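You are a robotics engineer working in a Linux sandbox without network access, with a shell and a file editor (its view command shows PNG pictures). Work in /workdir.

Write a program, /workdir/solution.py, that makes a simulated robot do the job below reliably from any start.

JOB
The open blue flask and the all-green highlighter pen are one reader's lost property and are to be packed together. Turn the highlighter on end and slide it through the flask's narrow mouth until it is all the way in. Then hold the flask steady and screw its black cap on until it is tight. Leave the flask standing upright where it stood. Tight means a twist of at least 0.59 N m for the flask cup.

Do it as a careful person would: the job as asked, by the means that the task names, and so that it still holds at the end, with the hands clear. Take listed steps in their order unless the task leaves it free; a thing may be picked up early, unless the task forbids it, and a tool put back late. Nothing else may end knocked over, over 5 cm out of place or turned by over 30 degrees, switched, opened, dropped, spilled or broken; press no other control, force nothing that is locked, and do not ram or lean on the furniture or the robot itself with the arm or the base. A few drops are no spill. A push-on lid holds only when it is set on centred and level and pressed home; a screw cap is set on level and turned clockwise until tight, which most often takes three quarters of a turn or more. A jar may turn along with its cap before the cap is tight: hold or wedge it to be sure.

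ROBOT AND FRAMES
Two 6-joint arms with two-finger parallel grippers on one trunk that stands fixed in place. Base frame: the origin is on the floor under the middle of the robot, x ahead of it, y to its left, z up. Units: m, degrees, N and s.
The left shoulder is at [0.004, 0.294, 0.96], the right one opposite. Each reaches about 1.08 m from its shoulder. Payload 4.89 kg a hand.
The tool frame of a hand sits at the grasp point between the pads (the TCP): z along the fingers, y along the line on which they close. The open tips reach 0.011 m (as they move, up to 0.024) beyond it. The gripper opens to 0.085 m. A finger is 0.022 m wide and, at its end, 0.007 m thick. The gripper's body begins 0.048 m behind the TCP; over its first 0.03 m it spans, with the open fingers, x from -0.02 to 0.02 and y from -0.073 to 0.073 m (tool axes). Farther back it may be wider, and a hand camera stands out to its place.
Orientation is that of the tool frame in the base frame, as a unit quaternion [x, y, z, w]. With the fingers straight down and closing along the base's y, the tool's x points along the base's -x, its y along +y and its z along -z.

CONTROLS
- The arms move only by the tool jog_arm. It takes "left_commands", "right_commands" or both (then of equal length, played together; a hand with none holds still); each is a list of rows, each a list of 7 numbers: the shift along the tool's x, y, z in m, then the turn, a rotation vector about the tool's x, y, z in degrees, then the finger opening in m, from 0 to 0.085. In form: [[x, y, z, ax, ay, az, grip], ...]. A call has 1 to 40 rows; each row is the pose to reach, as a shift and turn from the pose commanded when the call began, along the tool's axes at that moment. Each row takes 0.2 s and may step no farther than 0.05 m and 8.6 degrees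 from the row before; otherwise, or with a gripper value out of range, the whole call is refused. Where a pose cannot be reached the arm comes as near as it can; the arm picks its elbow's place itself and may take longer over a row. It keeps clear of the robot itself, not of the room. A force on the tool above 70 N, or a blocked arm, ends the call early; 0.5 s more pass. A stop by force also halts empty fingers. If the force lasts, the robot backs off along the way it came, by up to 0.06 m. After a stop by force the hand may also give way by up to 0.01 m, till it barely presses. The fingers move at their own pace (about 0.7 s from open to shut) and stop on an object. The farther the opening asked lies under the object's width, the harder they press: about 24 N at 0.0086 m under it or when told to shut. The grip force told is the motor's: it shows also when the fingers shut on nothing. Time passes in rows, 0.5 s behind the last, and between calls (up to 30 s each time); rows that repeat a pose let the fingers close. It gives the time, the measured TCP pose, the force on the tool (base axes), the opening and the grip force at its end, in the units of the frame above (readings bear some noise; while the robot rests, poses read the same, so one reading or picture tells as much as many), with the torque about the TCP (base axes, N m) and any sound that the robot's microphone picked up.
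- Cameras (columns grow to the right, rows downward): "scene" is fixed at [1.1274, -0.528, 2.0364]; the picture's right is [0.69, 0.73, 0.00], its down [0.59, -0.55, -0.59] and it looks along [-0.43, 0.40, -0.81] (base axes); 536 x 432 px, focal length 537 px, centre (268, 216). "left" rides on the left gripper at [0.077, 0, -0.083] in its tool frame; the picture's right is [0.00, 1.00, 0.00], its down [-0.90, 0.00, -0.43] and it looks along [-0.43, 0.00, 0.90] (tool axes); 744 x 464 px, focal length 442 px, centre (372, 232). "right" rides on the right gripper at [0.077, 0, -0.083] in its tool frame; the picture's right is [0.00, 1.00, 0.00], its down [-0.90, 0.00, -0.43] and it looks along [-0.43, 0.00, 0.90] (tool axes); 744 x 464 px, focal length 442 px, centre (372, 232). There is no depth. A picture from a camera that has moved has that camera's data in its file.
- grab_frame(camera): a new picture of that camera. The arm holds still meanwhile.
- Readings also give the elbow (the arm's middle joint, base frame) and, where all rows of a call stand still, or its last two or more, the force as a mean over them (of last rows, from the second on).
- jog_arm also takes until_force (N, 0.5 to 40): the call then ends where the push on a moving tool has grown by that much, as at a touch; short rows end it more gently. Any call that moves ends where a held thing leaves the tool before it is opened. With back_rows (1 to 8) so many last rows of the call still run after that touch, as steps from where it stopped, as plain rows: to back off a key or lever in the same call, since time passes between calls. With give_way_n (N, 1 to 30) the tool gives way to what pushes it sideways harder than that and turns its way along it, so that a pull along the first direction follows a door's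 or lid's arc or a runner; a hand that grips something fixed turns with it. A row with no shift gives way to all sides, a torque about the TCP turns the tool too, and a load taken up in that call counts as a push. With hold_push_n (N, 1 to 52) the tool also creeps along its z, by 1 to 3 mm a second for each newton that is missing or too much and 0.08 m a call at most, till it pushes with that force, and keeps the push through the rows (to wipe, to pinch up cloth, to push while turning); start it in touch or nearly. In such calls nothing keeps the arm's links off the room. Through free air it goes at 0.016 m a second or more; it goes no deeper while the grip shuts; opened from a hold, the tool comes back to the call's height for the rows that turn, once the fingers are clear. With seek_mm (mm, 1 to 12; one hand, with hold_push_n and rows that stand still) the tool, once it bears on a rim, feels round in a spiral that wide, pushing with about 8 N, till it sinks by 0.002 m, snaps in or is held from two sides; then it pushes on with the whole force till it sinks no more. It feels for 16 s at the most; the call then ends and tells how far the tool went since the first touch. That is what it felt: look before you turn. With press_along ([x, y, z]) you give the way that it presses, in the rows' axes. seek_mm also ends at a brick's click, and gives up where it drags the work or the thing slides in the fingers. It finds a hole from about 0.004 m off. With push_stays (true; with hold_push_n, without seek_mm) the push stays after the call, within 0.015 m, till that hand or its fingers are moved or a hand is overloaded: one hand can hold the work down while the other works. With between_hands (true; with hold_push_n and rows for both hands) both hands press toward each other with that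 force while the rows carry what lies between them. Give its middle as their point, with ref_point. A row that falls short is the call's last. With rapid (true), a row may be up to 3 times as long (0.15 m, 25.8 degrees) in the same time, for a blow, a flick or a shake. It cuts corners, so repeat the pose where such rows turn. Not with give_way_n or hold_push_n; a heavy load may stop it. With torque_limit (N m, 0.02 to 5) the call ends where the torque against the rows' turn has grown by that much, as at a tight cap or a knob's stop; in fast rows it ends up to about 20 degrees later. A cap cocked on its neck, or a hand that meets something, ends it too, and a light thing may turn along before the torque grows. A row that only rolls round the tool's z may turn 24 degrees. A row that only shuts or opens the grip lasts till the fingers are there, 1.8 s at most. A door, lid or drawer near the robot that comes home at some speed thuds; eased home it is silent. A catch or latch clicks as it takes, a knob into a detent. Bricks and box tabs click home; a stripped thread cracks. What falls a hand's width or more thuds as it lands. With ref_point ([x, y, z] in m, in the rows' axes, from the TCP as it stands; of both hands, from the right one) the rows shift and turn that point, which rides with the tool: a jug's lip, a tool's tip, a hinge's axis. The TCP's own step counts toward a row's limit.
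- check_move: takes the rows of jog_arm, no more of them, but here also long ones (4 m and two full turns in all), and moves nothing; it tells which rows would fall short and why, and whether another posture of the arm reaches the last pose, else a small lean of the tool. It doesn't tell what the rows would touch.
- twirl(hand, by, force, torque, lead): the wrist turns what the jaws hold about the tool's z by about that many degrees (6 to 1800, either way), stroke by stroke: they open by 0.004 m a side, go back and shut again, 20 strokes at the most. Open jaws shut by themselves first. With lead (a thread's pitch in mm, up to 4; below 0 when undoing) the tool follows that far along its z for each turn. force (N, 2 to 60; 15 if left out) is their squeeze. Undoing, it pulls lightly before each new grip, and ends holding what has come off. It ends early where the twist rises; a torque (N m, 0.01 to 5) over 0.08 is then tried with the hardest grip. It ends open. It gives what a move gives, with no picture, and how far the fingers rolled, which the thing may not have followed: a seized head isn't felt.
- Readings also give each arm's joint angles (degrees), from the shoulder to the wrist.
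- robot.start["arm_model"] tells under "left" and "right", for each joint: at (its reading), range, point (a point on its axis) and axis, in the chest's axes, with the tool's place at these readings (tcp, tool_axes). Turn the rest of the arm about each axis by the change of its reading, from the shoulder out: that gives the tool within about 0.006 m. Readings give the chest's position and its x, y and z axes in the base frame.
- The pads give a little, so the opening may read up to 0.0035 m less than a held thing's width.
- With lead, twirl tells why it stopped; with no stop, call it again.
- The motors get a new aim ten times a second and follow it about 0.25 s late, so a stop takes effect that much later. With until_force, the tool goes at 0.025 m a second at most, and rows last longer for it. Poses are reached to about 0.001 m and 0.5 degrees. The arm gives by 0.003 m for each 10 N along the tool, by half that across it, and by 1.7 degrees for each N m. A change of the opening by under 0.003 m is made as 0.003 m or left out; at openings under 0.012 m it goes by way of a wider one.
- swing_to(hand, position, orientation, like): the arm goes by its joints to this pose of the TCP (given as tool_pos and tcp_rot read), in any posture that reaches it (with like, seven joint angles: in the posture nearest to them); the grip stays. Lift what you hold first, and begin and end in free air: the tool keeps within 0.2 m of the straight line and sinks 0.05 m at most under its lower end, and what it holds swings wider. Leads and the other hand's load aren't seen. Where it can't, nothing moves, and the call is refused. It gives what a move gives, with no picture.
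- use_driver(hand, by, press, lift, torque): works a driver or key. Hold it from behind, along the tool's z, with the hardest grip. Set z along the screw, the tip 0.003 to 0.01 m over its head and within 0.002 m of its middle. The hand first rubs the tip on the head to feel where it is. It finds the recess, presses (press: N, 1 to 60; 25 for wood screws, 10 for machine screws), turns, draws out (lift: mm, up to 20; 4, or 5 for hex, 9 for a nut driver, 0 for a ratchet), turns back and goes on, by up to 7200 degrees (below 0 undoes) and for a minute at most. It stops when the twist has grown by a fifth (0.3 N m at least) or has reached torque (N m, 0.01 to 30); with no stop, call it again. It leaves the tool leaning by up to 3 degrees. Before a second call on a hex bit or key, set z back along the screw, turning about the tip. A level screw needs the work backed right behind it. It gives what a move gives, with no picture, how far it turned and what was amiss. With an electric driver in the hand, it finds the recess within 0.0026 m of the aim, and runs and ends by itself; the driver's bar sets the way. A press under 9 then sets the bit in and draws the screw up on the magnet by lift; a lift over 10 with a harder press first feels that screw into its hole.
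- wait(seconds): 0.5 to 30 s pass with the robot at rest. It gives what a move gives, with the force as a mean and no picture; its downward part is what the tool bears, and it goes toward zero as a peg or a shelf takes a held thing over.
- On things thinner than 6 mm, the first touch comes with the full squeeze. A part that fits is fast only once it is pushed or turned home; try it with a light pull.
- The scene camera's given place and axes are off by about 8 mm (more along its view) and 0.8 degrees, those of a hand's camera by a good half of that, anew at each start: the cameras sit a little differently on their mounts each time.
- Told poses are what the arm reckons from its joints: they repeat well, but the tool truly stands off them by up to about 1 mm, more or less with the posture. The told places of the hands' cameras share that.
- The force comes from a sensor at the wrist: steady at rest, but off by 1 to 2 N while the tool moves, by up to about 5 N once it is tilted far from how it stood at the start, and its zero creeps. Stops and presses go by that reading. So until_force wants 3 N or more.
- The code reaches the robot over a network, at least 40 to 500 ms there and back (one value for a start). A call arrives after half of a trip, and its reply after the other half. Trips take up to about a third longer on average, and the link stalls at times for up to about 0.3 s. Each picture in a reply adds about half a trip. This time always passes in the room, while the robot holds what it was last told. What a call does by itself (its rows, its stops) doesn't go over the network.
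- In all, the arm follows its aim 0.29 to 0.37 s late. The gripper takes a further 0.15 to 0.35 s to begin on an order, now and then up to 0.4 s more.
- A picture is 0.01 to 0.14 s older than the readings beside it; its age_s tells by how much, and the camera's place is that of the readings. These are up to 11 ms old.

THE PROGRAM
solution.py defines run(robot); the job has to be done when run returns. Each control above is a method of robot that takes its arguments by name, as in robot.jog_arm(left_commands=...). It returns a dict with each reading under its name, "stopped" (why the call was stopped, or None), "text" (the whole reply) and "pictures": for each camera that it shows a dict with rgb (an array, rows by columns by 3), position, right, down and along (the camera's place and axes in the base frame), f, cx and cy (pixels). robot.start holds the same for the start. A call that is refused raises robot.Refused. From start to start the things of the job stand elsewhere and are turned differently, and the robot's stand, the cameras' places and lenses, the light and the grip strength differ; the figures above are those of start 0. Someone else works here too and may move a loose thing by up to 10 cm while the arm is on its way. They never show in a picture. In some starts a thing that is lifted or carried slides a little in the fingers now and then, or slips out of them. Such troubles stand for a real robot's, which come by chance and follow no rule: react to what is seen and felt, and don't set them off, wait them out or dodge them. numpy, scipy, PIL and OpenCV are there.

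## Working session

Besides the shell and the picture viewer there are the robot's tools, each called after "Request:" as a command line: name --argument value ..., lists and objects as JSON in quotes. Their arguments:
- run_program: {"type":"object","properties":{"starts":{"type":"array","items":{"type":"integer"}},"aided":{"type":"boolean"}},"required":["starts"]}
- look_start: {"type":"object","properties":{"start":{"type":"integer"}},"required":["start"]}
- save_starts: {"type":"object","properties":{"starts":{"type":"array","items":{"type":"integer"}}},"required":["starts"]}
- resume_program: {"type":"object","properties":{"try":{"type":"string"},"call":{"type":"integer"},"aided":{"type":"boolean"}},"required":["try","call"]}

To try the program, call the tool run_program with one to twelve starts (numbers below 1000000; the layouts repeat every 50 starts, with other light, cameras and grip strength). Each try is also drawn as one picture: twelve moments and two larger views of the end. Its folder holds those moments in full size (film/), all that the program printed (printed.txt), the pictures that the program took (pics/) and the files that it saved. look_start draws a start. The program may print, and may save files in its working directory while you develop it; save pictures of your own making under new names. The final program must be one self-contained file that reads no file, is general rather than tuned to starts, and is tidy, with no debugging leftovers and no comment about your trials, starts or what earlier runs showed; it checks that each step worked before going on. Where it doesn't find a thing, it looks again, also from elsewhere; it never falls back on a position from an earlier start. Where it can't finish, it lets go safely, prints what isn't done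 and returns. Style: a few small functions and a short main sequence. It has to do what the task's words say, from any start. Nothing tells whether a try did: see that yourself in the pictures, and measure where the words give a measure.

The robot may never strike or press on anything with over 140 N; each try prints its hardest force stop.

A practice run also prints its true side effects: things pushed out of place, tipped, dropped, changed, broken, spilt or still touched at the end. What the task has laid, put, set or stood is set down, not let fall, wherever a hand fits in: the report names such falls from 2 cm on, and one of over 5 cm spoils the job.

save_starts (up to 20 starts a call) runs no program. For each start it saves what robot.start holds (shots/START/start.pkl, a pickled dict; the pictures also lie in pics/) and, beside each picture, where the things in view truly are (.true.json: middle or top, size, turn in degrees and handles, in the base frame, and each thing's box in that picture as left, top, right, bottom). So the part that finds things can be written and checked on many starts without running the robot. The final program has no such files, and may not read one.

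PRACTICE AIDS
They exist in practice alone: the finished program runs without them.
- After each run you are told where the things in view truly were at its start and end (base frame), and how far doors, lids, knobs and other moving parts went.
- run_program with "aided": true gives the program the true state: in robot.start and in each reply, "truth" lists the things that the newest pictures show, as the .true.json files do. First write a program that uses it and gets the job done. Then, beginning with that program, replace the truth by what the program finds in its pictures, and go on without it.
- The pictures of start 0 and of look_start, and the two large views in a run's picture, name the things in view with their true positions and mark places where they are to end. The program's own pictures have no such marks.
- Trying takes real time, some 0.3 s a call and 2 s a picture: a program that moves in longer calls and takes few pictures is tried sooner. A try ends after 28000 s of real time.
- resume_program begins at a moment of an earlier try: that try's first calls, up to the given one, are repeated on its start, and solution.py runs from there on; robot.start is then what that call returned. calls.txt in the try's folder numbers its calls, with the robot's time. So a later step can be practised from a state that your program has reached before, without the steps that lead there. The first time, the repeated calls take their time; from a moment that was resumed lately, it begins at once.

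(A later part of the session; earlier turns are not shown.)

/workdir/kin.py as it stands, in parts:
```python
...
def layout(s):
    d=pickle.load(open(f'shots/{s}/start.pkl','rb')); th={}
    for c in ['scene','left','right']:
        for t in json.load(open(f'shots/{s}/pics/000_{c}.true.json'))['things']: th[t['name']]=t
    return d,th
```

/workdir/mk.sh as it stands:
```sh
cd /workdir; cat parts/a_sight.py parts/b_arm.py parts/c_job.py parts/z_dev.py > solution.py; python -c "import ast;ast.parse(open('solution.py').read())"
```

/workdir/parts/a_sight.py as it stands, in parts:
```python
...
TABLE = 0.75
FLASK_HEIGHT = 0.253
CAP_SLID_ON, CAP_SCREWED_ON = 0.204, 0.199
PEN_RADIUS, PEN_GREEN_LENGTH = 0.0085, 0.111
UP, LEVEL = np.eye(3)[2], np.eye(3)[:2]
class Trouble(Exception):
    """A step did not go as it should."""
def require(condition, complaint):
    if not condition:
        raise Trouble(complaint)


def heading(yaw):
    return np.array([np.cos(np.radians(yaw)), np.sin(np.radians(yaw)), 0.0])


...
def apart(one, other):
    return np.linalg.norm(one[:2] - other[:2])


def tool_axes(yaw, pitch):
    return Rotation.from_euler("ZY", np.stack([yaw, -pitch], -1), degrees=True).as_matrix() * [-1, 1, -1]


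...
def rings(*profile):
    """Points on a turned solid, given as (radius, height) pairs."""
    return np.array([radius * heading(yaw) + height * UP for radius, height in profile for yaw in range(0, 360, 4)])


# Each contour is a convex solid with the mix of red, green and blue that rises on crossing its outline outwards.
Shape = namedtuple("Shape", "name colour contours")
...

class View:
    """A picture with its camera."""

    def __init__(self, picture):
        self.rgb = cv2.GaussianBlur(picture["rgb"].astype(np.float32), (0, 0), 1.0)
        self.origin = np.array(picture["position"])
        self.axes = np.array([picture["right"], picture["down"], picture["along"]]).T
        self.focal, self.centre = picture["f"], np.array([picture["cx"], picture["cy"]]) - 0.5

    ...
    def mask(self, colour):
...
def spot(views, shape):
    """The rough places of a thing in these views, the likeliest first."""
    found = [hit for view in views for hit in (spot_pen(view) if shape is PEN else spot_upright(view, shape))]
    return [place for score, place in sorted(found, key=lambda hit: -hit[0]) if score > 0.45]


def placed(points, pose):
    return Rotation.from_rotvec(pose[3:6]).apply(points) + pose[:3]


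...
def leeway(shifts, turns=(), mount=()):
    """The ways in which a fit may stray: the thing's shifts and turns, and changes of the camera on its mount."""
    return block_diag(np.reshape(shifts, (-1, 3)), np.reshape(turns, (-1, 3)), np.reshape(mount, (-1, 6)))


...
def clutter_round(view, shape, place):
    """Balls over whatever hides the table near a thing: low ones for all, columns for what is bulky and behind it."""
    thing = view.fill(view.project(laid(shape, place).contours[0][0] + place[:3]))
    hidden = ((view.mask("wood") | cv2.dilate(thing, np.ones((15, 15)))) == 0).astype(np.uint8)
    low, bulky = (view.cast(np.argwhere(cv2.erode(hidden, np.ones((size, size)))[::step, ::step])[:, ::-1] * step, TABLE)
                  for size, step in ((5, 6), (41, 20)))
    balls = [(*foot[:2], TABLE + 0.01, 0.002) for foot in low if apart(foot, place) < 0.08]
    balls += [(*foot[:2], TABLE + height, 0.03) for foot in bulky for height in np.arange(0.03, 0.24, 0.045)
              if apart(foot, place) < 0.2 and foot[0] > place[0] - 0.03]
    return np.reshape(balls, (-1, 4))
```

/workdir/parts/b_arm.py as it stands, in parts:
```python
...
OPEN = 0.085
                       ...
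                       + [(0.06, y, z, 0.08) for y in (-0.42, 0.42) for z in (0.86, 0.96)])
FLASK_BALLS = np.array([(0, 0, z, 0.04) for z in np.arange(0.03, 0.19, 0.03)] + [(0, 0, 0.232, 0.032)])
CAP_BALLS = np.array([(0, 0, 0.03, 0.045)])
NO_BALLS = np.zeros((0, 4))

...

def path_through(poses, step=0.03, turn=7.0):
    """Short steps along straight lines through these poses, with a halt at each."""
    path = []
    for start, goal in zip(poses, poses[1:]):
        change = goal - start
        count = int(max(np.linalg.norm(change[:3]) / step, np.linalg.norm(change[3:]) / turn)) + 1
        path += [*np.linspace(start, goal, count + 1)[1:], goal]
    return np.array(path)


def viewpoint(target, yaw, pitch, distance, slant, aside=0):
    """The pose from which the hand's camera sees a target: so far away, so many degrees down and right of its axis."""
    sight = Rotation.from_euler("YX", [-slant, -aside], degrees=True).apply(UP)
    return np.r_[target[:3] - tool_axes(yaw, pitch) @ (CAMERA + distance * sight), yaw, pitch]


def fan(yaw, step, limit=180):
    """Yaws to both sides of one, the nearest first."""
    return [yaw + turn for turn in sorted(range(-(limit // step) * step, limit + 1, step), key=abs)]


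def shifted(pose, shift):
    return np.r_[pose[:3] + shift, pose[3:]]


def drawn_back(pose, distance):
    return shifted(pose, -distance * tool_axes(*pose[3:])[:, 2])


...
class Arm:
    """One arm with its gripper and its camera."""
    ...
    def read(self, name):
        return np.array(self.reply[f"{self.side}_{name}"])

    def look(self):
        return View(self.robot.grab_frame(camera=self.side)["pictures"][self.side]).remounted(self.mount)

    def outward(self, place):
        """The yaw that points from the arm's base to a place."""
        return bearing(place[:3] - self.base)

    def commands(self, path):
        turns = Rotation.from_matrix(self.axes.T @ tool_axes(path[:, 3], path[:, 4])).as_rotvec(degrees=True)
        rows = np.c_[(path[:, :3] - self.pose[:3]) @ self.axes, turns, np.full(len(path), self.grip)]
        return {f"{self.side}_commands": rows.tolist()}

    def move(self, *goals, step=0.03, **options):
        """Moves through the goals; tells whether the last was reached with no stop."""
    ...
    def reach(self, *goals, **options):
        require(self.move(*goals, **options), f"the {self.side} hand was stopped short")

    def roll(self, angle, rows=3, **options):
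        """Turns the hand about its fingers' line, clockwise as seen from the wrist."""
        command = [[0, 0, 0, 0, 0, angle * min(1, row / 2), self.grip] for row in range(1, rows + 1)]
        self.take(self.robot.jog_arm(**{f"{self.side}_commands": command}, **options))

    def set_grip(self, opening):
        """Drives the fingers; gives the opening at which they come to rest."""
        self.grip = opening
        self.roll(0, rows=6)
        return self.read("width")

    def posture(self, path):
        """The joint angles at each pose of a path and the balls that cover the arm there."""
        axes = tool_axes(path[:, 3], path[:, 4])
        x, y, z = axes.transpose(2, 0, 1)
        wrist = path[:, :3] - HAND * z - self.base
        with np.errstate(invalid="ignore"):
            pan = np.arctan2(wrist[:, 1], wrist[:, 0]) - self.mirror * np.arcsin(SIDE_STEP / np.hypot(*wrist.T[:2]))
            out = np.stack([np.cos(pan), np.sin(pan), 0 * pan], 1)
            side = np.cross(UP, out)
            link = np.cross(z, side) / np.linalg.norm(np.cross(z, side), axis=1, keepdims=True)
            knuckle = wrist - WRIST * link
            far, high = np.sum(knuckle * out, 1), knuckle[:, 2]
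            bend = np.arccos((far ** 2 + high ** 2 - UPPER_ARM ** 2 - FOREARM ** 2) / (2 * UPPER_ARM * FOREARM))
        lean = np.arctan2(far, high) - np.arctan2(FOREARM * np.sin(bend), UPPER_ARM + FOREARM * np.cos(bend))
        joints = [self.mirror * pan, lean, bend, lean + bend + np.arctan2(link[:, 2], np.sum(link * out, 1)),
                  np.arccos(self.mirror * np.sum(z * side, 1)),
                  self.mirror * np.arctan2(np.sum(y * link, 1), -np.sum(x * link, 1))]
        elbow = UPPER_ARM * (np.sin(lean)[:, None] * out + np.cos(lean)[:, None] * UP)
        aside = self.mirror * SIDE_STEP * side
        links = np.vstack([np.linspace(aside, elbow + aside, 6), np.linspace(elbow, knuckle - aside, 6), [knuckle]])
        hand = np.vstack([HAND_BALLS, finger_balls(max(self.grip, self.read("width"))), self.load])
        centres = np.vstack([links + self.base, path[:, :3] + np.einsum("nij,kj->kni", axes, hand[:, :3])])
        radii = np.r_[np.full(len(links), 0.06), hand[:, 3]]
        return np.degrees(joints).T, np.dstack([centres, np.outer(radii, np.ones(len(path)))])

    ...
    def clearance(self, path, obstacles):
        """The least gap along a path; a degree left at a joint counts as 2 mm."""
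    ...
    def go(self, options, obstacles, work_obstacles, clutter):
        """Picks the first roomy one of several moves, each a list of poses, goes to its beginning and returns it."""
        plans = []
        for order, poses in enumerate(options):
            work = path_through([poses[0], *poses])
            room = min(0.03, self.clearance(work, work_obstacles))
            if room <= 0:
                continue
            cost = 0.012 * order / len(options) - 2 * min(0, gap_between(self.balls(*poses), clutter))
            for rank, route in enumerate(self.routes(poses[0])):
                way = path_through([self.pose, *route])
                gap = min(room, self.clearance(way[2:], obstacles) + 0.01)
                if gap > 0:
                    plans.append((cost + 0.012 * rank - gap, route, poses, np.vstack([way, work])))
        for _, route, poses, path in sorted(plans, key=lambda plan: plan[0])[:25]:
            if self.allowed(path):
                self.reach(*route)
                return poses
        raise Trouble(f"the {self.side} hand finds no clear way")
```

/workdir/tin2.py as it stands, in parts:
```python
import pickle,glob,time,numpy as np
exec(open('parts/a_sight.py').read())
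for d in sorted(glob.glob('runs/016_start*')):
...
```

```bash
cd /workdir; python - <<'E'
s=open('parts/a_sight.py').read()
def rep(a,b):
    global s
    assert s.count(a)==1,a
    s=s.replace(a,b)
a=s.index('# Each contour is a convex'); b=s.index('class View:')
s=s[:a]+'''def stack(radius, heights):
    """Balls (x, y, z, radius) on an upright line."""
    return np.array([(0, 0, height, radius) for height in heights])


# A shape has the widths at which the fingers hold it, balls that cover it, and contours. Each contour is a convex
# solid with the mix of red, green and blue that rises on crossing its outline outwards.
Shape = namedtuple("Shape", "name colour widths balls contours")
FLASK = Shape("flask", "blue", (0.068, 0.08), np.vstack([stack(0.04, np.arange(0.03, 0.19, 0.03)), stack(0.032, [0.232])]),
              [(rings((0.038, 0.013), (0.038, 0.190), (0.0355, 0.194)), (1, 0, -1)),
               (rings((0.0273, 0.21), (0.0273, 0.2523), (0.0263, 0.2533)), (1, 0, -1)),
               (rings((0.0248, 0.2532)), (-1, 0, 1)),
               (rings((0.0226, 0.2522)), (1, 0, 0))])
CAP = Shape("cap", "black", (0.064, 0.08), stack(0.043, [0.03]),
            [(rings((0.0375, 0.001), (0.0375, 0.011), (0.0342, 0.0583), (0.0327, 0.0618), (0.0292, 0.0633)), (1, 0, -0.5))])
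PEN = Shape("highlighter", "green", (0.012, 0.022), stack(0.012, np.linspace(-0.055, 0.055, 5)),
            [(rings((0.0075, -0.0555), (0.0084, -0.053), (0.0084, 0.053), (0.0075, 0.0555)), (1, -2, 1))])
CAPPED_FLASK = FLASK._replace(contours=[FLASK.contours[0], (CAP.contours[0][0] + CAP_SCREWED_ON * UP, (1, 0, -0.5))])


def laid(shape, place):
    """The shape tipped over as at a place."""
    if not place[4]:
        return shape
    turn = Rotation.from_euler("ZY", place[3:], degrees=True)
    points, mix = turn.apply(shape.contours[0][0]), shape.contours[0][1]
    foot = np.r_[(points.min(0) + points.max(0))[:2] / 2, points[:, 2].min()]
    return shape._replace(balls=np.c_[turn.apply(shape.balls[:, :3]) - foot, shape.balls[:, 3]],
                          contours=[(points - foot, mix)])


def balls_over(shape, place):
    return laid(shape, place).balls + np.r_[place[:3], 0]


'''+s[b:]
rep('''    hidden = ((view.mask("wood") | cv2.dilate''','''    hidden = ((view.mask("wood") | view.mask("blue") | cv2.dilate''')
rep('''def tool_axes(''','''def at_height(place, height):
    return np.r_[place[:2], TABLE + height]


def tool_axes(''')
open('parts/a_sight.py','w').write(s)
s=open('parts/b_arm.py').read()
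a=s.index('FLASK_BALLS ='); b=s.index('NO_BALLS =')
s=s[:a]+s[b:]
rep('''def path_through(''','''def finger_drop(pitch):
    """How far the lowest corner of the shut fingers lies below the grasp point."""
    return 0.024 * np.cos(np.radians(pitch)) + 0.011 * abs(np.sin(np.radians(pitch)))


def path_through(''')
rep('''                way = path_through([self.pose, *route])
                gap = min(room, self.clearance(way[2:], obstacles) + 0.01)''','''                way = path_through([self.pose, *route])
                gap = min(room, self.clearance(way[2:], obstacles) + 0.01)''')
rep('''    def commands(self, path):''','''    def load_centre(self, pose):
        """Where the middle of what the hand carries is when the hand has this pose."""
        return pose[:3] + tool_axes(*pose[3:]) @ self.load[:, :3].mean(0)

    def commands(self, path):''')
open('parts/b_arm.py','w').write(s)
E
cat > parts/c_job.py <<'E'


# ---------------------------------------------------------------- the job

PEN_OPENING = 0.04
CAP_GRIP, FLASK_GRIP = 0.034, 0.13
UPRIGHT_REACH = 0.78
SNUG, TIGHT = 0.18, 0.66
ATTEMPTS = 6
SWEEP = [(0.35, 0.0), (0.7, 0.0), (0.7, -0.35), (0.35, -0.35), (0.45, -0.6), (0.5, 0.25)]


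class Job:
    """Both arms, and what is known of the things on the table."""

    def __init__(self, robot):
        self.robot = robot
        self.left, self.right = Arm(robot, "left"), Arm(robot, "right")
        views = [View(picture) for picture in robot.start["pictures"].values()]
        self.places = {shape.name: found[0] for shape in (FLASK, CAP, PEN) if (found := spot(views, shape))}
        self.clutter, self.flask_shape = {}, FLASK
        self.empty_green, self.pen_was_carried = None, False

    # -------- getting about

    def obstacles(self, arm, but=None):
        standing = [FLASK] if len(self.right.load) else [FLASK, CAP]
        return np.vstack([(self.left if arm is self.right else self.right).balls()]
                         + [balls_over(shape, self.places[shape.name]) for shape in standing
                            if shape.name != but and shape.name in self.places])

    def go(self, arm, options, touching=None, keep_out=NO_BALLS):
        work_obstacles = np.vstack([self.obstacles(arm, but=touching), keep_out])
        return arm.go(options, self.obstacles(arm), work_obstacles, self.clutter.get(touching, NO_BALLS))

    def park(self, arm):
        self.go(arm, [[np.r_[0.42, -0.5 * arm.mirror, 1.18, 0, 0]]])

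    # -------- looking

    def look_down_on(self, arm, target):
        self.go(arm, [[viewpoint(target, yaw, pitch, 0.47, 20)]
                      for pitch in (0, 20, -20) for yaw in fan(arm.outward(target), 45)])
        return arm.look()

    def leads(self, shape, arm):
        """Yields places where a thing may be: where it last was, where the room's camera shows it, then a sweep."""
        if shape.name in self.places:
            yield self.places[shape.name]
        self.park(arm)
        yield from spot([View(self.robot.grab_frame(camera="scene")["pictures"]["scene"])], shape)[:2]
        for x, y in SWEEP:
            yield from spot([self.look_down_on(arm, np.array([x, y * arm.mirror, TABLE]))], shape)[:1]

    def find(self, shape, arm):
        is_flask = shape.name == "flask"
        for lead in self.leads(shape, arm):
            for _ in range(3):
                view = self.look_down_on(arm, at_height(lead, 0.12 if is_flask else 0))
                place = measure(view, shape)
                if place is None:
                    break
                if apart(place, lead) < 0.05:
                    self.places[shape.name] = place
                    self.clutter[shape.name] = NO_BALLS if is_flask else clutter_round(view, shape, place)
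                    return place
                lead = place
        raise Trouble(f"the {shape.name} is not to be seen")

    def see_again(self, shape, arm):
        """Measures a thing from where the hand stands; gives its new place."""
        place = measure(arm.look(), shape)
        require(place is not None, f"the {shape.name} is no longer where it was")
        self.places[shape.name] = place
        return place

    def check_unmoved(self, shape, arm):
        share, place = refine(arm.look(), shape, self.places[shape.name])
        note("unmoved", shape.name, share, place - self.places[shape.name])
        require(share > 0.15 and apart(place, self.places[shape.name]) < 0.015, f"the {shape.name} has been moved")

    def calibrate(self):
        """Learns how the right camera sits on its mount, from views of the flask's mouth from three sides."""
        arm, flask, views = self.right, self.places["flask"], []
        mouth = at_height(flask, FLASK_HEIGHT)
        for turn, slant, aside in ((120, 14, 25), (0, 7, 0), (-120, 14, -25)):
            self.go(arm, [[viewpoint(mouth, arm.outward(flask) + turn * part, pitch, 0.21 + pitch / 400, slant, aside)]
                          for part in (1, 0.7, 0.4) for pitch in (0, 15, 30, 45)])
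            views.append(arm.look())
        ways = leeway(0.1 * LEVEL, mount=np.diag([0.004] * 3 + [0.008] * 3))
        pose, change, share = fit(views, FLASK, flask, ways, (30, 20, 10, 5, 3))
        note("calibrate", pose[:3], change, share)
        require(share > 0.5, "the views of the flask do not agree")
        self.places["flask"], arm.mount = np.r_[pose[:3], 0, 0], arm.mount + change

    def watch_flask(self, aside=0):
        """Stands the right hand aside, with its camera on the flask."""
        flask = self.places["flask"]
        self.go(self.right, [[viewpoint(at_height(flask, 0.16), yaw, pitch, 0.45, 14, aside)]
                             for pitch in (30, 45) for yaw in fan(75, 20, 100)], keep_out=[(*flask[:2], 1.12, 0.1)])

    def look_into_flask(self):
        """How green the flask is inside, where the steel mirrors what it holds."""
        flask = self.find(FLASK, self.right)
        self.go(self.right, [[viewpoint(at_height(flask, FLASK_HEIGHT), yaw, pitch, 0.25, 12 - pitch)]
                             for pitch in (0, -15, -30) for yaw in fan(self.right.outward(flask), 30)])
        green = self.right.look().greenness(rings((0.019, FLASK_HEIGHT)) + flask[:3])
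        note("green", green)
        return green

    # -------- taking hold and letting go

    def approach(self, arm, shape, watcher, options):
        """Takes a hand to the beginning of a move at a thing, and looks that the thing is still there."""
        for _ in range(4):
            before = self.places[shape.name]
            poses = self.go(arm, options(before), touching=shape.name)
            place = self.see_again(shape, watcher)
            require(place[4] == before[4], f"the {shape.name} does not lie as it did")
            if apart(place, before) < 0.012 and abs(np.sin(np.radians(place[3] - before[3]))) < 0.14:
                return [shifted(pose, place[:3] - before[:3]) for pose in poses]
        raise Trouble(f"the {shape.name} does not stay put")

    def grasp(self, arm, shape, watcher, options):
        """Feels its way round a thing, looks that it is still there and shuts the fingers on it."""
        arm.set_grip(PEN_OPENING if shape is PEN else OPEN)
        poses = self.approach(arm, shape, watcher, options)
        if not arm.move(*poses, until_force=4):
            require(np.linalg.norm(arm.pose[:3] - poses[-1][:3]) < 0.02, f"something is in the way to the {shape.name}")
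            arm.move(drawn_back(arm.pose, 0.002))
        self.check_unmoved(shape, watcher)
        arm.set_grip(0.0)
        note("grasp", shape.name, arm.read("width"))
        arm.check_holds(shape)
        arm.taken_at = arm.pose

    def pick_up(self, arm, shape, options):
        self.grasp(arm, shape, arm, options)
        balls = balls_over(shape, self.places[shape.name])
        arm.load = np.c_[(balls[:, :3] - arm.pose[:3]) @ arm.axes, balls[:, 3]]
        arm.reach(shifted(arm.pose, 0.06 * UP), step=0.015)
        arm.check_holds(shape)

    def release(self, arm):
        """Opens the fingers where they are and takes the hand clear; at full stretch it has to lean back first."""
        arm.load, arm.taken_at = NO_BALLS, None
        arm.set_grip(PEN_OPENING if arm.read("width") < 0.045 else OPEN)
        if abs(arm.pose[4]) < 3 and apart(arm.pose, arm.base) > UPRIGHT_REACH:
            arm.move(*(np.r_[arm.pose[:3], arm.outward(arm.pose), pitch] for pitch in (0, 15)))
        arm.move(drawn_back(arm.pose, 0.07), step=0.015)
        self.park(arm)
        arm.set_grip(OPEN)

    def put_back(self, arm):
        """Sets down what a hand still carries where it was taken up, and takes the hand clear."""
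        if len(arm.load):
            arm.move(shifted(arm.pose, 0.07 * UP), step=0.015)
            if arm.set_grip(0.0) > 0.008:
                self.go(arm, [[shifted(arm.taken_at, 0.08 * UP)]])
                arm.move(arm.taken_at, until_force=3)
        self.release(arm)

    # -------- the flask

    def get_bearings(self):
        self.park(self.left)
        self.empty_green = self.look_into_flask()
        self.calibrate()

    def flask_grips(self, flask):
        grips = [np.r_[at_height(flask, FLASK_GRIP) - 0.005 * heading(yaw), yaw, pitch]
                 for pitch in (70, 60) for yaw in fan(self.left.outward(flask), 15, 105)]
        return [[drawn_back(grip, 0.09), grip] for grip in grips]

    def hold_flask(self):
        self.watch_flask(aside=-24)
        self.see_again(self.flask_shape, self.right)
        self.grasp(self.left, self.flask_shape, self.right, self.flask_grips)

    # -------- the highlighter

    def pen_grips(self, pen):
        """The leaning fingers take the pen at its middle or, short of room, nearer the end that is to be on top."""
        options = []
        for pitch, offset in ((-20, 0), (-20, 0.025), (-40, 0), (-40, 0.025)):
            for yaw in sorted(fan(pen[3], 180, 360), key=lambda yaw: abs(yaw - self.left.outward(pen))):
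                pinch = np.r_[at_height(pen, PEN_RADIUS) + offset * heading(yaw), yaw, pitch]
                grip = drawn_back(pinch, (finger_drop(pitch) + 0.0015 - PEN_RADIUS) / np.cos(np.radians(pitch)))
                options.append([viewpoint(pen, yaw, pitch, 0.23, 22), drawn_back(grip, 0.03), grip])
        return options

    def pen_slides(self, flask):
        """The hand, raised by a quarter turn, holds the pen on end over the mouth and lowers it till it meets the rim."""
        arm, options = self.left, []
        pitch = arm.taken_at[4] + 90
        for yaw in fan(arm.outward(flask), 15, 105):
            over = flask[:3] - arm.load_centre(np.r_[0, 0, 0, yaw, pitch])
            options.append([np.r_[at_height(over, FLASK_HEIGHT + height), yaw, pitch]
                            for height in (0.125, finger_drop(pitch) + 0.004)])
        return options

    def pen_stray(self):
        """How far the hanging pen's lower part is seen to be off from where it should hang."""
        middle, yaw = self.left.load_centre(self.left.pose), self.left.pose[3]
        ways = leeway([0.01 * heading(yaw), 0.01 * UP, 0.002 * heading(yaw + 90)], 0.2 * heading(yaw + 90))
        pen, _, share = fit([self.right.look()], PEN, middle, ways, (40, 20, 10, 5, 3))
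        note("hang", 1000 * (pen[:3] - middle), np.degrees(pen[3:]), share)
        require(share > 0.4 and np.linalg.norm(pen[3:]) < 0.35, "the highlighter hangs askew in the fingers")
        return (placed(-0.035 * UP, pen) - middle) * [1, 1, 0]

    def slide_pen_in(self):
        arm = self.left
        self.watch_flask()
        self.pen_was_carried = True
        poses = self.approach(arm, FLASK, self.right, self.pen_slides)
        arm.check_holds(PEN)
        stray = self.pen_stray()
        arm.reach(shifted(poses[0], -stray))
        arm.reach(shifted(poses[1], -stray), until_force=4)
        self.check_unmoved(FLASK, self.right)
        self.release(arm)

    def pen_is_in(self):
        return self.pen_was_carried and self.look_into_flask() > self.empty_green + 0.08

    def pack_pen(self):
        if not self.pen_is_in():
            self.park(self.right)
            self.find(PEN, self.left)
            self.pick_up(self.left, PEN, self.pen_grips)
            self.slide_pen_in()
            require(self.pen_is_in(), "the highlighter is not to be seen in the flask")

    # -------- the cap

    def cap_leans(self):
        """A far flask can be reached from above only by a leaning hand."""
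        return (0, -10, 10, -20, 20) if apart(self.places["flask"], self.right.base) < UPRIGHT_REACH else (15, -15, 25, -25)

    def cap_grips(self, cap):
        return [[viewpoint(at_height(cap, 0.03), yaw, pitch, 0.21, 22),
                 *(np.r_[at_height(cap, height), yaw, pitch] for height in (0.09, CAP_GRIP))]
                for pitch in self.cap_leans() for yaw in fan(self.right.outward(cap), 20)]

    def fallen_cap_grips(self, cap):
        """The fingers lean so that a quarter turn of the hand, by way of straight down, raises the cap's top."""
        grips = [np.r_[at_height(cap, 0.035), yaw, pitch] for pitch in (-50, 40, -65, 25)
                 for yaw in fan(cap[3], 30 if cap[4] == 180 else 180, 360)
                 if cap[4] == 180 or pitch * np.cos(np.radians(yaw - cap[3])) < 0]
        return [[viewpoint(grip, *grip[3:], 0.21, 12), drawn_back(grip, 0.003)] for grip in grips]

    def stand_cap_up(self):
        """Finds the cap and, if it has fallen over, stands it on its rim by quarter turns; gives its place."""
        arm = self.right
        for _ in range(4):
            cap = self.find(CAP, arm)
            if cap[4] == 0:
                return cap
            self.pick_up(arm, CAP, self.fallen_cap_grips)
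            pitch = arm.pose[4] - 90 * np.sign(arm.pose[4])
            poses = self.go(arm, [[np.r_[at_height(arm.pose, height), yaw, pitch] for height in (0.09, 0.03)]
                                  for yaw in fan(arm.pose[3], 30, 360)], touching="cap")
            arm.move(poses[-1], until_force=3)
            self.release(arm)
        raise Trouble("the cap does not stand")

    def over_flask(self, pitches, first):
        """Takes the right hand to the first pose of a way down on the flask, with its camera turned from the left hand."""
        flask = self.places["flask"]
        yaws = sorted(fan(self.right.outward(flask), 20), key=lambda yaw: abs(yaw - self.left.pose[3] - 30))
        return self.go(self.right, [[first(yaw, pitch), *(np.r_[at_height(flask, height), yaw, pitch] for height in (0.3, 0.236))]
                                    for pitch in pitches for yaw in yaws], touching="flask")

    def set_cap_on(self):
        """Sees the mouth and the cap in one picture, lines them up and feels the cap down over the neck."""
        arm, flask = self.right, self.places["flask"]
        self.over_flask([arm.taken_at[4]], lambda yaw, pitch: viewpoint(at_height(flask, FLASK_HEIGHT), yaw, pitch, 0.18, 7))
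        arm.check_holds(CAP)
        view = arm.look()
        share, flask = refine(view, FLASK, flask)
        cap, _, cap_share = fit([view], CAP, arm.load_centre(arm.pose) - 0.03 * UP, leeway(0.004 * np.eye(3), 0.05 * LEVEL))
        note("stage", flask[:3], share, cap[:3] - arm.pose[:3], np.degrees(cap[3:]), cap_share)
        require(share > 0.3 and cap_share > 0.15, "the cap can't be lined up with the mouth")
        self.places["flask"] = flask
        above, seated = (shifted(arm.pose, at_height(flask, height) - cap[:3]) for height in (FLASK_HEIGHT + 0.01, CAP_SLID_ON))
        arm.reach(above)
        arm.reach(above)
        arm.move(shifted(seated, -0.008 * UP), until_force=4)
        note("down", arm.pose[:3] - seated[:3])
        if arm.pose[2] > seated[2] + 0.02:
            arm.check_holds(CAP)
            arm.move(arm.pose, hold_push_n=10, seek_mm=6, press_along=(-UP @ arm.axes).tolist())
            note("seek", arm.pose[:3] - seated[:3])
            arm.move(np.r_[arm.pose[:2], seated[2] - 0.008, arm.pose[3:]], until_force=4)
            note("down", arm.pose[:3] - seated[:3])
        require(arm.pose[2] < seated[2] + 0.006, "the cap did not slide over the neck")
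        del self.places["cap"]
        arm.load, self.flask_shape = NO_BALLS, CAPPED_FLASK
        arm.ease_off()

    def cap_flask(self):
        """The flask is held before the cap is taken up, unless the cap stands in the left hand's way."""
        out_of_the_way = self.stand_cap_up()[1] < self.places["flask"][1] - 0.13
        if out_of_the_way:
            self.hold_flask()
        self.pick_up(self.right, CAP, self.cap_grips)
        if not out_of_the_way:
            self.hold_flask()
        self.set_cap_on()

    def regrip_cap(self):
        """Winds the open hand back as far as it goes and takes the cap again; gives the torque felt with no load."""
        arm, grip = self.right, at_height(self.places["flask"], CAP_SLID_ON + CAP_GRIP - 0.002)
        arm.reach(np.r_[grip, arm.pose[3], 0])
        arm.reach(np.r_[grip, arm.pose[3] + arm.read("joint angles")[6] + 160, 0])
        arm.reach(np.r_[grip, arm.pose[3], 0])
        idle = arm.read("ft_torque")[2]
        arm.set_grip(0.0)
        arm.check_holds(CAP)
        return idle

    def screw_stroke(self):
        """Turns the cap, finely once it is snug, till the wrist runs out or the cap is tight; tells whether it is."""
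        arm, idle = self.right, self.regrip_cap()
        twists = np.zeros(2)
        while np.sum(twists > TIGHT) < 3:
            angle, push, wrist_limit = (3, 30, 165) if twists[-2:].max() > SNUG else (12, 8, 110)
            if arm.read("joint angles")[6] > wrist_limit:
                break
            arm.roll(angle, hold_push_n=push)
            note("turn", arm.pose, arm.read("ft_torque"), arm.read("wrist_force"), [t.get('yaw') for t in arm.reply.get('truth', []) if 'flask' in t['name']])
            require(not arm.reply["stopped"], "the right hand was stopped while turning")
            twists = np.r_[twists, arm.read("ft_torque")[2] - idle]
        arm.ease_off()
        return np.sum(twists > TIGHT) >= 3

    def check_closed(self):
        """Looks that the flask stands and that its cap sits level and all the way down."""
        self.watch_flask()
        flask = self.see_again(CAPPED_FLASK, self.right)
        cap, _, share = fit([self.right.look()], CAP, at_height(flask, CAP_SCREWED_ON), leeway(0.01 * UP, 0.05 * LEVEL))
        note("closed", flask, cap[2] - TABLE, np.degrees(cap[3:]), share)
        self.park(self.right)

    def screw_cap(self):
        if self.left.taken_at is None:
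            flask = self.find(CAPPED_FLASK, self.right)
            self.hold_flask()
            poses = self.over_flask(self.cap_leans(), lambda yaw, pitch: np.r_[at_height(flask, 0.31), yaw, pitch])
            self.right.reach(*poses, until_force=4)
        require(any(self.screw_stroke() for _ in range(5)), "the cap does not get tight")
        self.release(self.right)
        self.release(self.left)
        self.check_closed()

    def attempt(self, step):
        """Runs a step and tells whether it worked; if it did not, both hands let go safely."""
        if succeeds(self.robot, step):
            return True
        for arm in (self.right, self.left):
            succeeds(self.robot, self.put_back, arm)
        return False


def succeeds(robot, action, *arguments):
    try:
        action(*arguments)
    except (Trouble, robot.Refused) as trouble:
        print("Trouble:", trouble)
        return False
    return True


def run(robot):
    job = Job(robot)
    steps = [("finding the flask", job.get_bearings),
             ("putting the highlighter in the flask", job.pack_pen),
             ("setting the cap on", job.cap_flask),
             ("screwing the cap tight", job.screw_cap)]
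    for number, (_, step) in enumerate(steps):
        if not any(job.attempt(step) for _ in range(ATTEMPTS)):
            print("Not done:", "; ".join(name for name, _ in steps[number:]))
            return
    print("Done: the highlighter is in the flask and the cap is tight.")
E
python - <<'E'
s=open('/workdir/parts/b_arm.py').read()
a='''    def posture(self, path):'''
s=s.replace(a,'''    def check_holds(self, shape):
        require(shape.widths[0] < self.read("width") < shape.widths[1], f"the {shape.name} is not in the fingers")

    def ease_off(self):
        """Takes the downward push off what the hand holds, then opens the fingers."""
        self.move(shifted(self.pose, 0.0003 * max(self.read("wrist_force")[2], 0) * UP))
        self.set_grip(OPEN)

'''+a)
open('/workdir/parts/b_arm.py','w').write(s)
E
cat > tplan.py <<'E'
# kinematic dry run of the whole Job over all layouts, with perfect sight
import sys,pickle,time,kin,traceback,numpy as np
from multiprocessing import Pool
def note(*a): pass
exec(''.join(open(f'parts/{p}.py').read() for p in ('a_sight','b_arm','c_job')))
np.set_printoptions(precision=2,suppress=True,linewidth=220)
caps=pickle.load(open('caps.pkl','rb'))
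class Fake:
    Refused=KeyboardInterrupt
    def __init__(s,d): s.start=dict(d,pictures={})
Arm.allowed=lambda s,p: True
W={}
def mv(s,*g,**k):
    path=path_through([s.pose,*g]); c=s.clearance(path,NO_BALLS)
    if c<0: W['out']+=f' !move{c*1000:.0f}@{traceback.extract_stack()[-2].name}/{traceback.extract_stack()[-3].name}'; W['bad']=1
    s.last=len(g); s.pose=np.array(g[-1],float); s.axes=tool_axes(*s.pose[3:])
    j=s.posture(s.pose[None])[0][0]; s.reply[f'{s.side}_joint angles']=np.r_[j[:2],0,j[2:]]; return True
Arm.move=mv
Arm.set_grip=lambda s,o: (setattr(s,'grip',o),s.reply.__setitem__(f'{s.side}_width',max(o,0.017 if s.side=='left' and s.pose[4]<0 else 0.074 if o==0 else 0)),1)[-1]
Arm.check_holds=lambda s,sh: None
class V:
    def greenness(s,p): W['g']+=1; return W['g']
Arm.look=lambda s: V()
measure=lambda v,sh: W[sh.name].copy()
refine=lambda v,sh,p: (1,p)
clutter_round=lambda *a: NO_BALLS
fit=lambda views,sh,pos,*a: (np.r_[pos[:3],0,0,0],np.zeros(6),1)
Job.screw_stroke=lambda s: (s.regrip_cap(),s.right.move(s.right.pose-[0,0,0,300,0]),True)[-1]
_go=Arm.go
def go(A,options,obs,w,cl):
    tag=[f.name for f in traceback.extract_stack() if f.name not in('go','approach','grasp','pick_up','over_flask','find')][-1]
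    try: p=_go(A,options,obs,w,cl)
    except Trouble: W['out']+=f' {tag}(FAIL)'; W['bad']=1; raise
    room=A.clearance(path_through([p[0],*p]),w)
    if room<0.012: W['bad']=1
    if tag not in('park','look_down_on','calibrate','watch_flask') or room<0.015: W['out']+=f' {tag[:8]}({p[0][3]-A.outward(p[0]):.0f},{p[0][4]:.0f}'+(f',gap{room*1000:.0f}' if room<0.025 else '')+(',hub' if A.last==4 else '')+')'
    return p
Arm.go=go
mag=float(sys.argv[2]); who=sys.argv[3] if len(sys.argv)>3 else 'PC'
def one(s):
    rng=np.random.default_rng(int(sys.argv[1])*100+s)
    d,th=kin.layout(s); F=np.r_[th['vacuum flask']['centre'][:2],TABLE,0,0]; P=np.r_[th['highlighter']['centre'][:2],TABLE,th['highlighter']['yaw'],90]; C=np.r_[caps[s][:3],0,0]
    edge=max(C[0]-0.2,0.16)
    for n,X in (('F',F),('P',P),('C',C)):
        for _ in range(100 if mag and n in who else 0):
            Y=X[:3]+mag*heading(rng.uniform(0,360))
            if Y[0]>min(edge+0.05,X[0]) and all(apart(Y,Z)>0.1 for Z in (F,P,C) if Z is not X): X[:3]=Y; break
    if mag: P[3]=rng.uniform(-180,180)
    if 'S' in who: C[3:]=rng.uniform(0,360),94
    if 'U' in who: C[4]=180
    W.update(flask=F,highlighter=P,cap=C,g=0,bad=0,out=f'{s:2d} F{F[:2]}')
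    job=Job(Fake(d)); job.places={k:W[k].copy() for k in('flask','cap','highlighter')}
    rel=job.release
    def release(arm):
        if arm is job.right and len(arm.load) and W['cap'][4]: W['cap'][3:]=(arm.pose[3]+(180 if arm.pose[4]>0 else 0),94) if W['cap'][4]==180 else (0,0)
        rel(arm)
    job.release=release
    try:
        for st in (job.get_bearings,job.pack_pen,job.cap_flask,job.screw_cap): st()
    except Trouble as t: W['out']+=f' {t} P{P[[0,1,3]]} C{C[[0,1,3,4]]}'
    return W['bad'],W['out']
with Pool(4) as p:
    for bad,out in p.map(one,range(50)):
        if bad or 'A' in who: print(out)
E
nproc; time OMP_NUM_THREADS=1 python tplan.py 0 0 A
```

```text
2
 0 F[ 0.73 -0.1 ] look_int(0,0) pack_pen(23,-20) slide_pe(0,70) look_int(0,0) hold_fla(0,70) cap_flas(0,0) set_cap_(-37,0,gap18)
 1 F[ 0.3  -0.03] look_int(0,0) pack_pen(20,-20) slide_pe(16,70) look_int(0,0) hold_fla(-53,70) cap_flas(0,-10) set_cap_(-134,-10,gap18)
 2 F[ 0.35 -0.07] look_int(-0,0) pack_pen(40,-20) slide_pe(0,70) look_int(-0,0) hold_fla(-35,70) cap_flas(0,0) set_cap_(-93,0,gap18)
 3 F[ 0.38 -0.08] look_int(0,0) pack_pen(83,-20) slide_pe(0,70) look_int(0,0) hold_fla(18,70) cap_flas(0,-10) set_cap_(-53,-10,gap18)
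 4 F[ 0.33 -0.15] look_int(0,0) pack_pen(40,-20) slide_pe(0,70) look_int(0,0) cap_flas(84,10,gap19) hold_fla(0,70) set_cap_(-75,10,gap18)
 5 F[ 0.41 -0.34] look_int(0,0) pack_pen(18,-20) slide_pe(-0,70) look_int(0,0) cap_flas(-20,0,gap15) hold_fla(-0,70) set_cap_(-35,0,gap18)
 6 F[ 0.31 -0.11] look_int(0,0) pack_pen(9,-20) slide_pe(0,70) look_int(0,0) hold_fla(18,70) cap_flas(-57,-10) set_cap_(-70,-10,gap18)
 7 F[ 0.4  -0.19] look_int(-0,0) pack_pen(52,-20) slide_pe(0,70) look_int(-0,0) hold_fla(0,70) cap_flas(-0,-10) set_cap_(-52,-10,gap18)
 8 F[ 0.73 -0.11] look_int(0,0) pack_pen(75,-20) slide_pe(-0,70) look_int(0,0) hold_fla(0,70) cap_flas(-0,0) set_cap_(-37,0,gap18)
 9 F[ 0.36 -0.2 ] look_int(0,0) pack_pen(-49,-20) slide_pe(0,70) look_int(0,0) hold_fla(0,70) cap_flas(19,-10) set_cap_(-51,-10,gap18)
10 F[ 0.47 -0.06] look_int(0,0) pack_pen(-6,-20) slide_pe(0,70) look_int(0,0) hold_fla(0,70) cap_flas(0,0) set_cap_(-55,0,gap18)
11 F[ 0.27 -0.04] look_int(-0,0) pack_pen(-73,-20) slide_pe(-31,70) look_int(-0,0) hold_fla(-53,70) cap_flas(0,-10) set_cap_(-133,-10,gap18)
12 F[ 0.62 -0.05] look_int(0,0) pack_pen(35,-20) slide_pe(-0,70) look_int(0,0) hold_fla(0,70) cap_flas(0,0) set_cap_(-37,0,gap18)
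13 F[ 0.72 -0.15] look_int(0,0) pack_pen(133,-20) slide_pe(0,70) look_int(0,0) hold_fla(0,70) cap_flas(0,0) set_cap_(-37,0,gap18)
14 F[ 0.29 -0.12] look_int(-0,0) pack_pen(72,-20) slide_pe(0,70) look_int(-0,0) hold_fla(18,70) cap_flas(0,0) set_cap_(-72,0,gap18)
15 F[ 0.38 -0.01] look_int(-0,0) pack_pen(23,-20) slide_pe(0,70) look_int(-0,0) hold_fla(-53,70) cap_flas(-0,-20) set_cap_(-111,-20,gap18)
16 F[ 0.27 -0.09] look_int(-0,0) pack_pen(5,-20) slide_pe(0,70) look_int(-0,0) hold_fla(-52,70) cap_flas(0,0) set_cap_(-134,0,gap18)
17 F[ 0.82 -0.14] look_int(-149,0,gap15) pack_pen(35,-20) slide_pe(-0,70) look_int(-149,0,gap15) hold_fla(0,70) cap_flas(-0,15) set_cap_(-19,15,gap18)
18 F[ 0.4  -0.23] look_int(0,0) pack_pen(38,-20) slide_pe(0,70) look_int(0,0) cap_flas(0,-10,gap23) hold_fla(0,70) set_cap_(-52,-10,gap18)
19 F[ 0.42 -0.14] look_int(0,0) pack_pen(83,-20) slide_pe(0,70) look_int(0,0) cap_flas(0,0) hold_fla(0,70) set_cap_(-54,0,gap18)
20 F[ 0.22 -0.09] look_int(0,0) pack_pen(26,-20) slide_pe(0,70) look_int(0,0) hold_fla(-53,70) cap_flas(0,-10) set_cap_(-155,-10,gap18)
21 F[ 0.37 -0.14] look_int(0,0) pack_pen(-70,-20) slide_pe(0,70) look_int(0,0) hold_fla(0,70) cap_flas(-0,-10) set_cap_(-71,-10,gap18)
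22 F[0.28 0.03] look_int(0,0) pack_pen(40,-20) slide_pe(-47,70) look_int(0,0) hold_fla(-71,70) cap_flas(-0,0) set_cap_(-158,0,gap18)
23 F[ 0.38 -0.07] look_int(0,0) pack_pen(-5,-20) slide_pe(-0,70) look_int(0,0) hold_fla(18,70) cap_flas(-0,-10) set_cap_(-53,-10,gap18)
24 F[ 0.32 -0.15] look_int(0,0) pack_pen(64,-40) slide_pe(0,50) look_int(0,0) cap_flas(123,10) hold_fla(0,70) set_cap_(-75,10,gap18)
25 F[ 0.66 -0.23] look_int(0,0) pack_pen(29,-20) slide_pe(-0,70) look_int(0,0) hold_fla(-0,70) cap_flas(-0,0) set_cap_(-37,0,gap18)
26 F[ 0.77 -0.28] look_int(0,0) pack_pen(42,-20) slide_pe(-0,70) look_int(0,0) hold_fla(-0,70) cap_flas(0,0) set_cap_(-19,0,gap18)
27 F[ 0.43 -0.21] look_int(0,0) pack_pen(-68,-20) slide_pe(0,70) look_int(0,0) hold_fla(0,70) cap_flas(0,-10) set_cap_(-52,-10,gap18)
28 F[ 0.71 -0.16] look_int(-0,0) pack_pen(35,-20) slide_pe(0,70) look_int(-0,0) hold_fla(0,70) cap_flas(0,0) set_cap_(-37,0,gap18)
29 F[ 0.42 -0.27] look_int(0,0) pack_pen(-50,-20) slide_pe(0,70) look_int(0,0) cap_flas(-84,10,gap19) hold_fla(0,70) set_cap_(-55,10,gap18)
30 F[ 0.42 -0.04] look_int(0,0) pack_pen(20,-20) slide_pe(0,70) look_int(0,0) hold_fla(18,70) cap_flas(0,-10) set_cap_(-54,-10,gap18)
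31 F[ 0.58 -0.11] look_int(0,0) pack_pen(29,-20) slide_pe(0,70) look_int(0,0) hold_fla(-0,70) cap_flas(-0,0) set_cap_(-37,0,gap18)
32 F[ 0.74 -0.15] look_int(0,0) pack_pen(-73,-20) slide_pe(0,70) look_int(0,0) hold_fla(0,70) cap_flas(0,0) set_cap_(-37,0,gap18)
33 F[ 0.36 -0.04] look_int(0,0) pack_pen(69,-40) slide_pe(0,50) look_int(0,0) hold_fla(-53,70) cap_flas(0,-10) set_cap_(-112,-10,gap18)
34 F[ 0.35 -0.02] look_int(0,0) pack_pen(-78,-20) slide_pe(-0,70) look_int(0,0) hold_fla(-53,70) cap_flas(-0,-10) set_cap_(-112,-10,gap18)
35 F[ 0.85 -0.05] look_int(151,-30) pack_pen(-27,-20) slide_pe(0,70) look_int(151,-30) hold_fla(0,70) cap_flas(0,15) set_cap_(-19,15,gap18)
36 F[ 0.31 -0.18] look_int(0,0) pack_pen(9,-20) slide_pe(0,70) look_int(0,0) cap_flas(126,20) hold_fla(0,70) set_cap_(-77,20,gap18)
37 F[0.43 0.32] look_int(-120,-15) calibrate(FAIL) the right hand finds no clear way P[ 0.4   0.56 47.  ] C[ 0.32 -0.23  0.    0.  ]
38 F[0.76 0.01] look_int(-120,-15,hub) pack_pen(-77,-20) slide_pe(0,70) look_int(-120,-15,hub) hold_fla(-0,70) cap_flas(0,15) set_cap_(-39,15,gap18)
39 F[0.31 0.04] look_int(0,0) pack_pen(68,-20) slide_pe(-47,70) look_int(0,0) hold_fla(-71,70) cap_flas(0,-10) set_cap_(-134,-10,gap18)
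40 F[ 0.66 -0.12] look_int(0,0) pack_pen(-72,-20) slide_pe(-0,70) look_int(0,0) hold_fla(-0,70) cap_flas(0,0) set_cap_(-37,0,gap18)
41 F[ 0.47 -0.12] look_int(0,0) pack_pen(41,-20) slide_pe(0,70) look_int(0,0) hold_fla(0,70) cap_flas(-0,0) set_cap_(-55,0,gap18)
42 F[ 0.34 -0.19] look_int(0,0) pack_pen(-16,-20) slide_pe(0,70) look_int(0,0) hold_fla(0,70) cap_flas(-18,-20) set_cap_(-68,-20,gap18)
43 F[ 0.4  -0.04] look_int(0,0) pack_pen(168,-20,gap16) slide_pe(0,70) look_int(0,0) hold_fla(-35,70) cap_flas(0,-20) set_cap_(-90,-20,gap18)
44 F[ 0.77 -0.26] look_int(0,0) pack_pen(31,-20) slide_pe(0,70) look_int(0,0) hold_fla(0,70) cap_flas(40,0) set_cap_(-19,0,gap18)
45 F[0.77 0.08] look_int(122,-30,hub) pack_pen(51,-20) slide_pe(0,70) look_int(122,-30,hub) hold_fla(0,70) cap_flas(0,15) set_cap_(0,15,gap18)
46 F[ 0.26 -0.21] look_int(0,0) pack_pen(-49,-20) slide_pe(0,70) look_int(0,0) cap_flas(104,10) hold_fla(0,70) set_cap_(-73,10,gap18)
47 F[ 0.42 -0.08] look_int(0,0) pack_pen(8,-20) slide_pe(0,70) look_int(0,0) hold_fla(0,70) cap_flas(0,-10) set_cap_(-53,-10,gap18)
48 F[ 0.42 -0.22] look_int(0,0) pack_pen(-67,-20) slide_pe(-0,70) look_int(0,0) hold_fla(-0,70) cap_flas(-0,-20) set_cap_(-51,-20,gap18)
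49 F[ 0.4  -0.02] look_int(0,0) pack_pen(2,-20) slide_pe(0,70) look_int(0,0) hold_fla(-52,70) cap_flas(0,-10) set_cap_(-113,-10,gap18)
real	0m38.091s
user	1m12.825s
sys	0m0.507s
```

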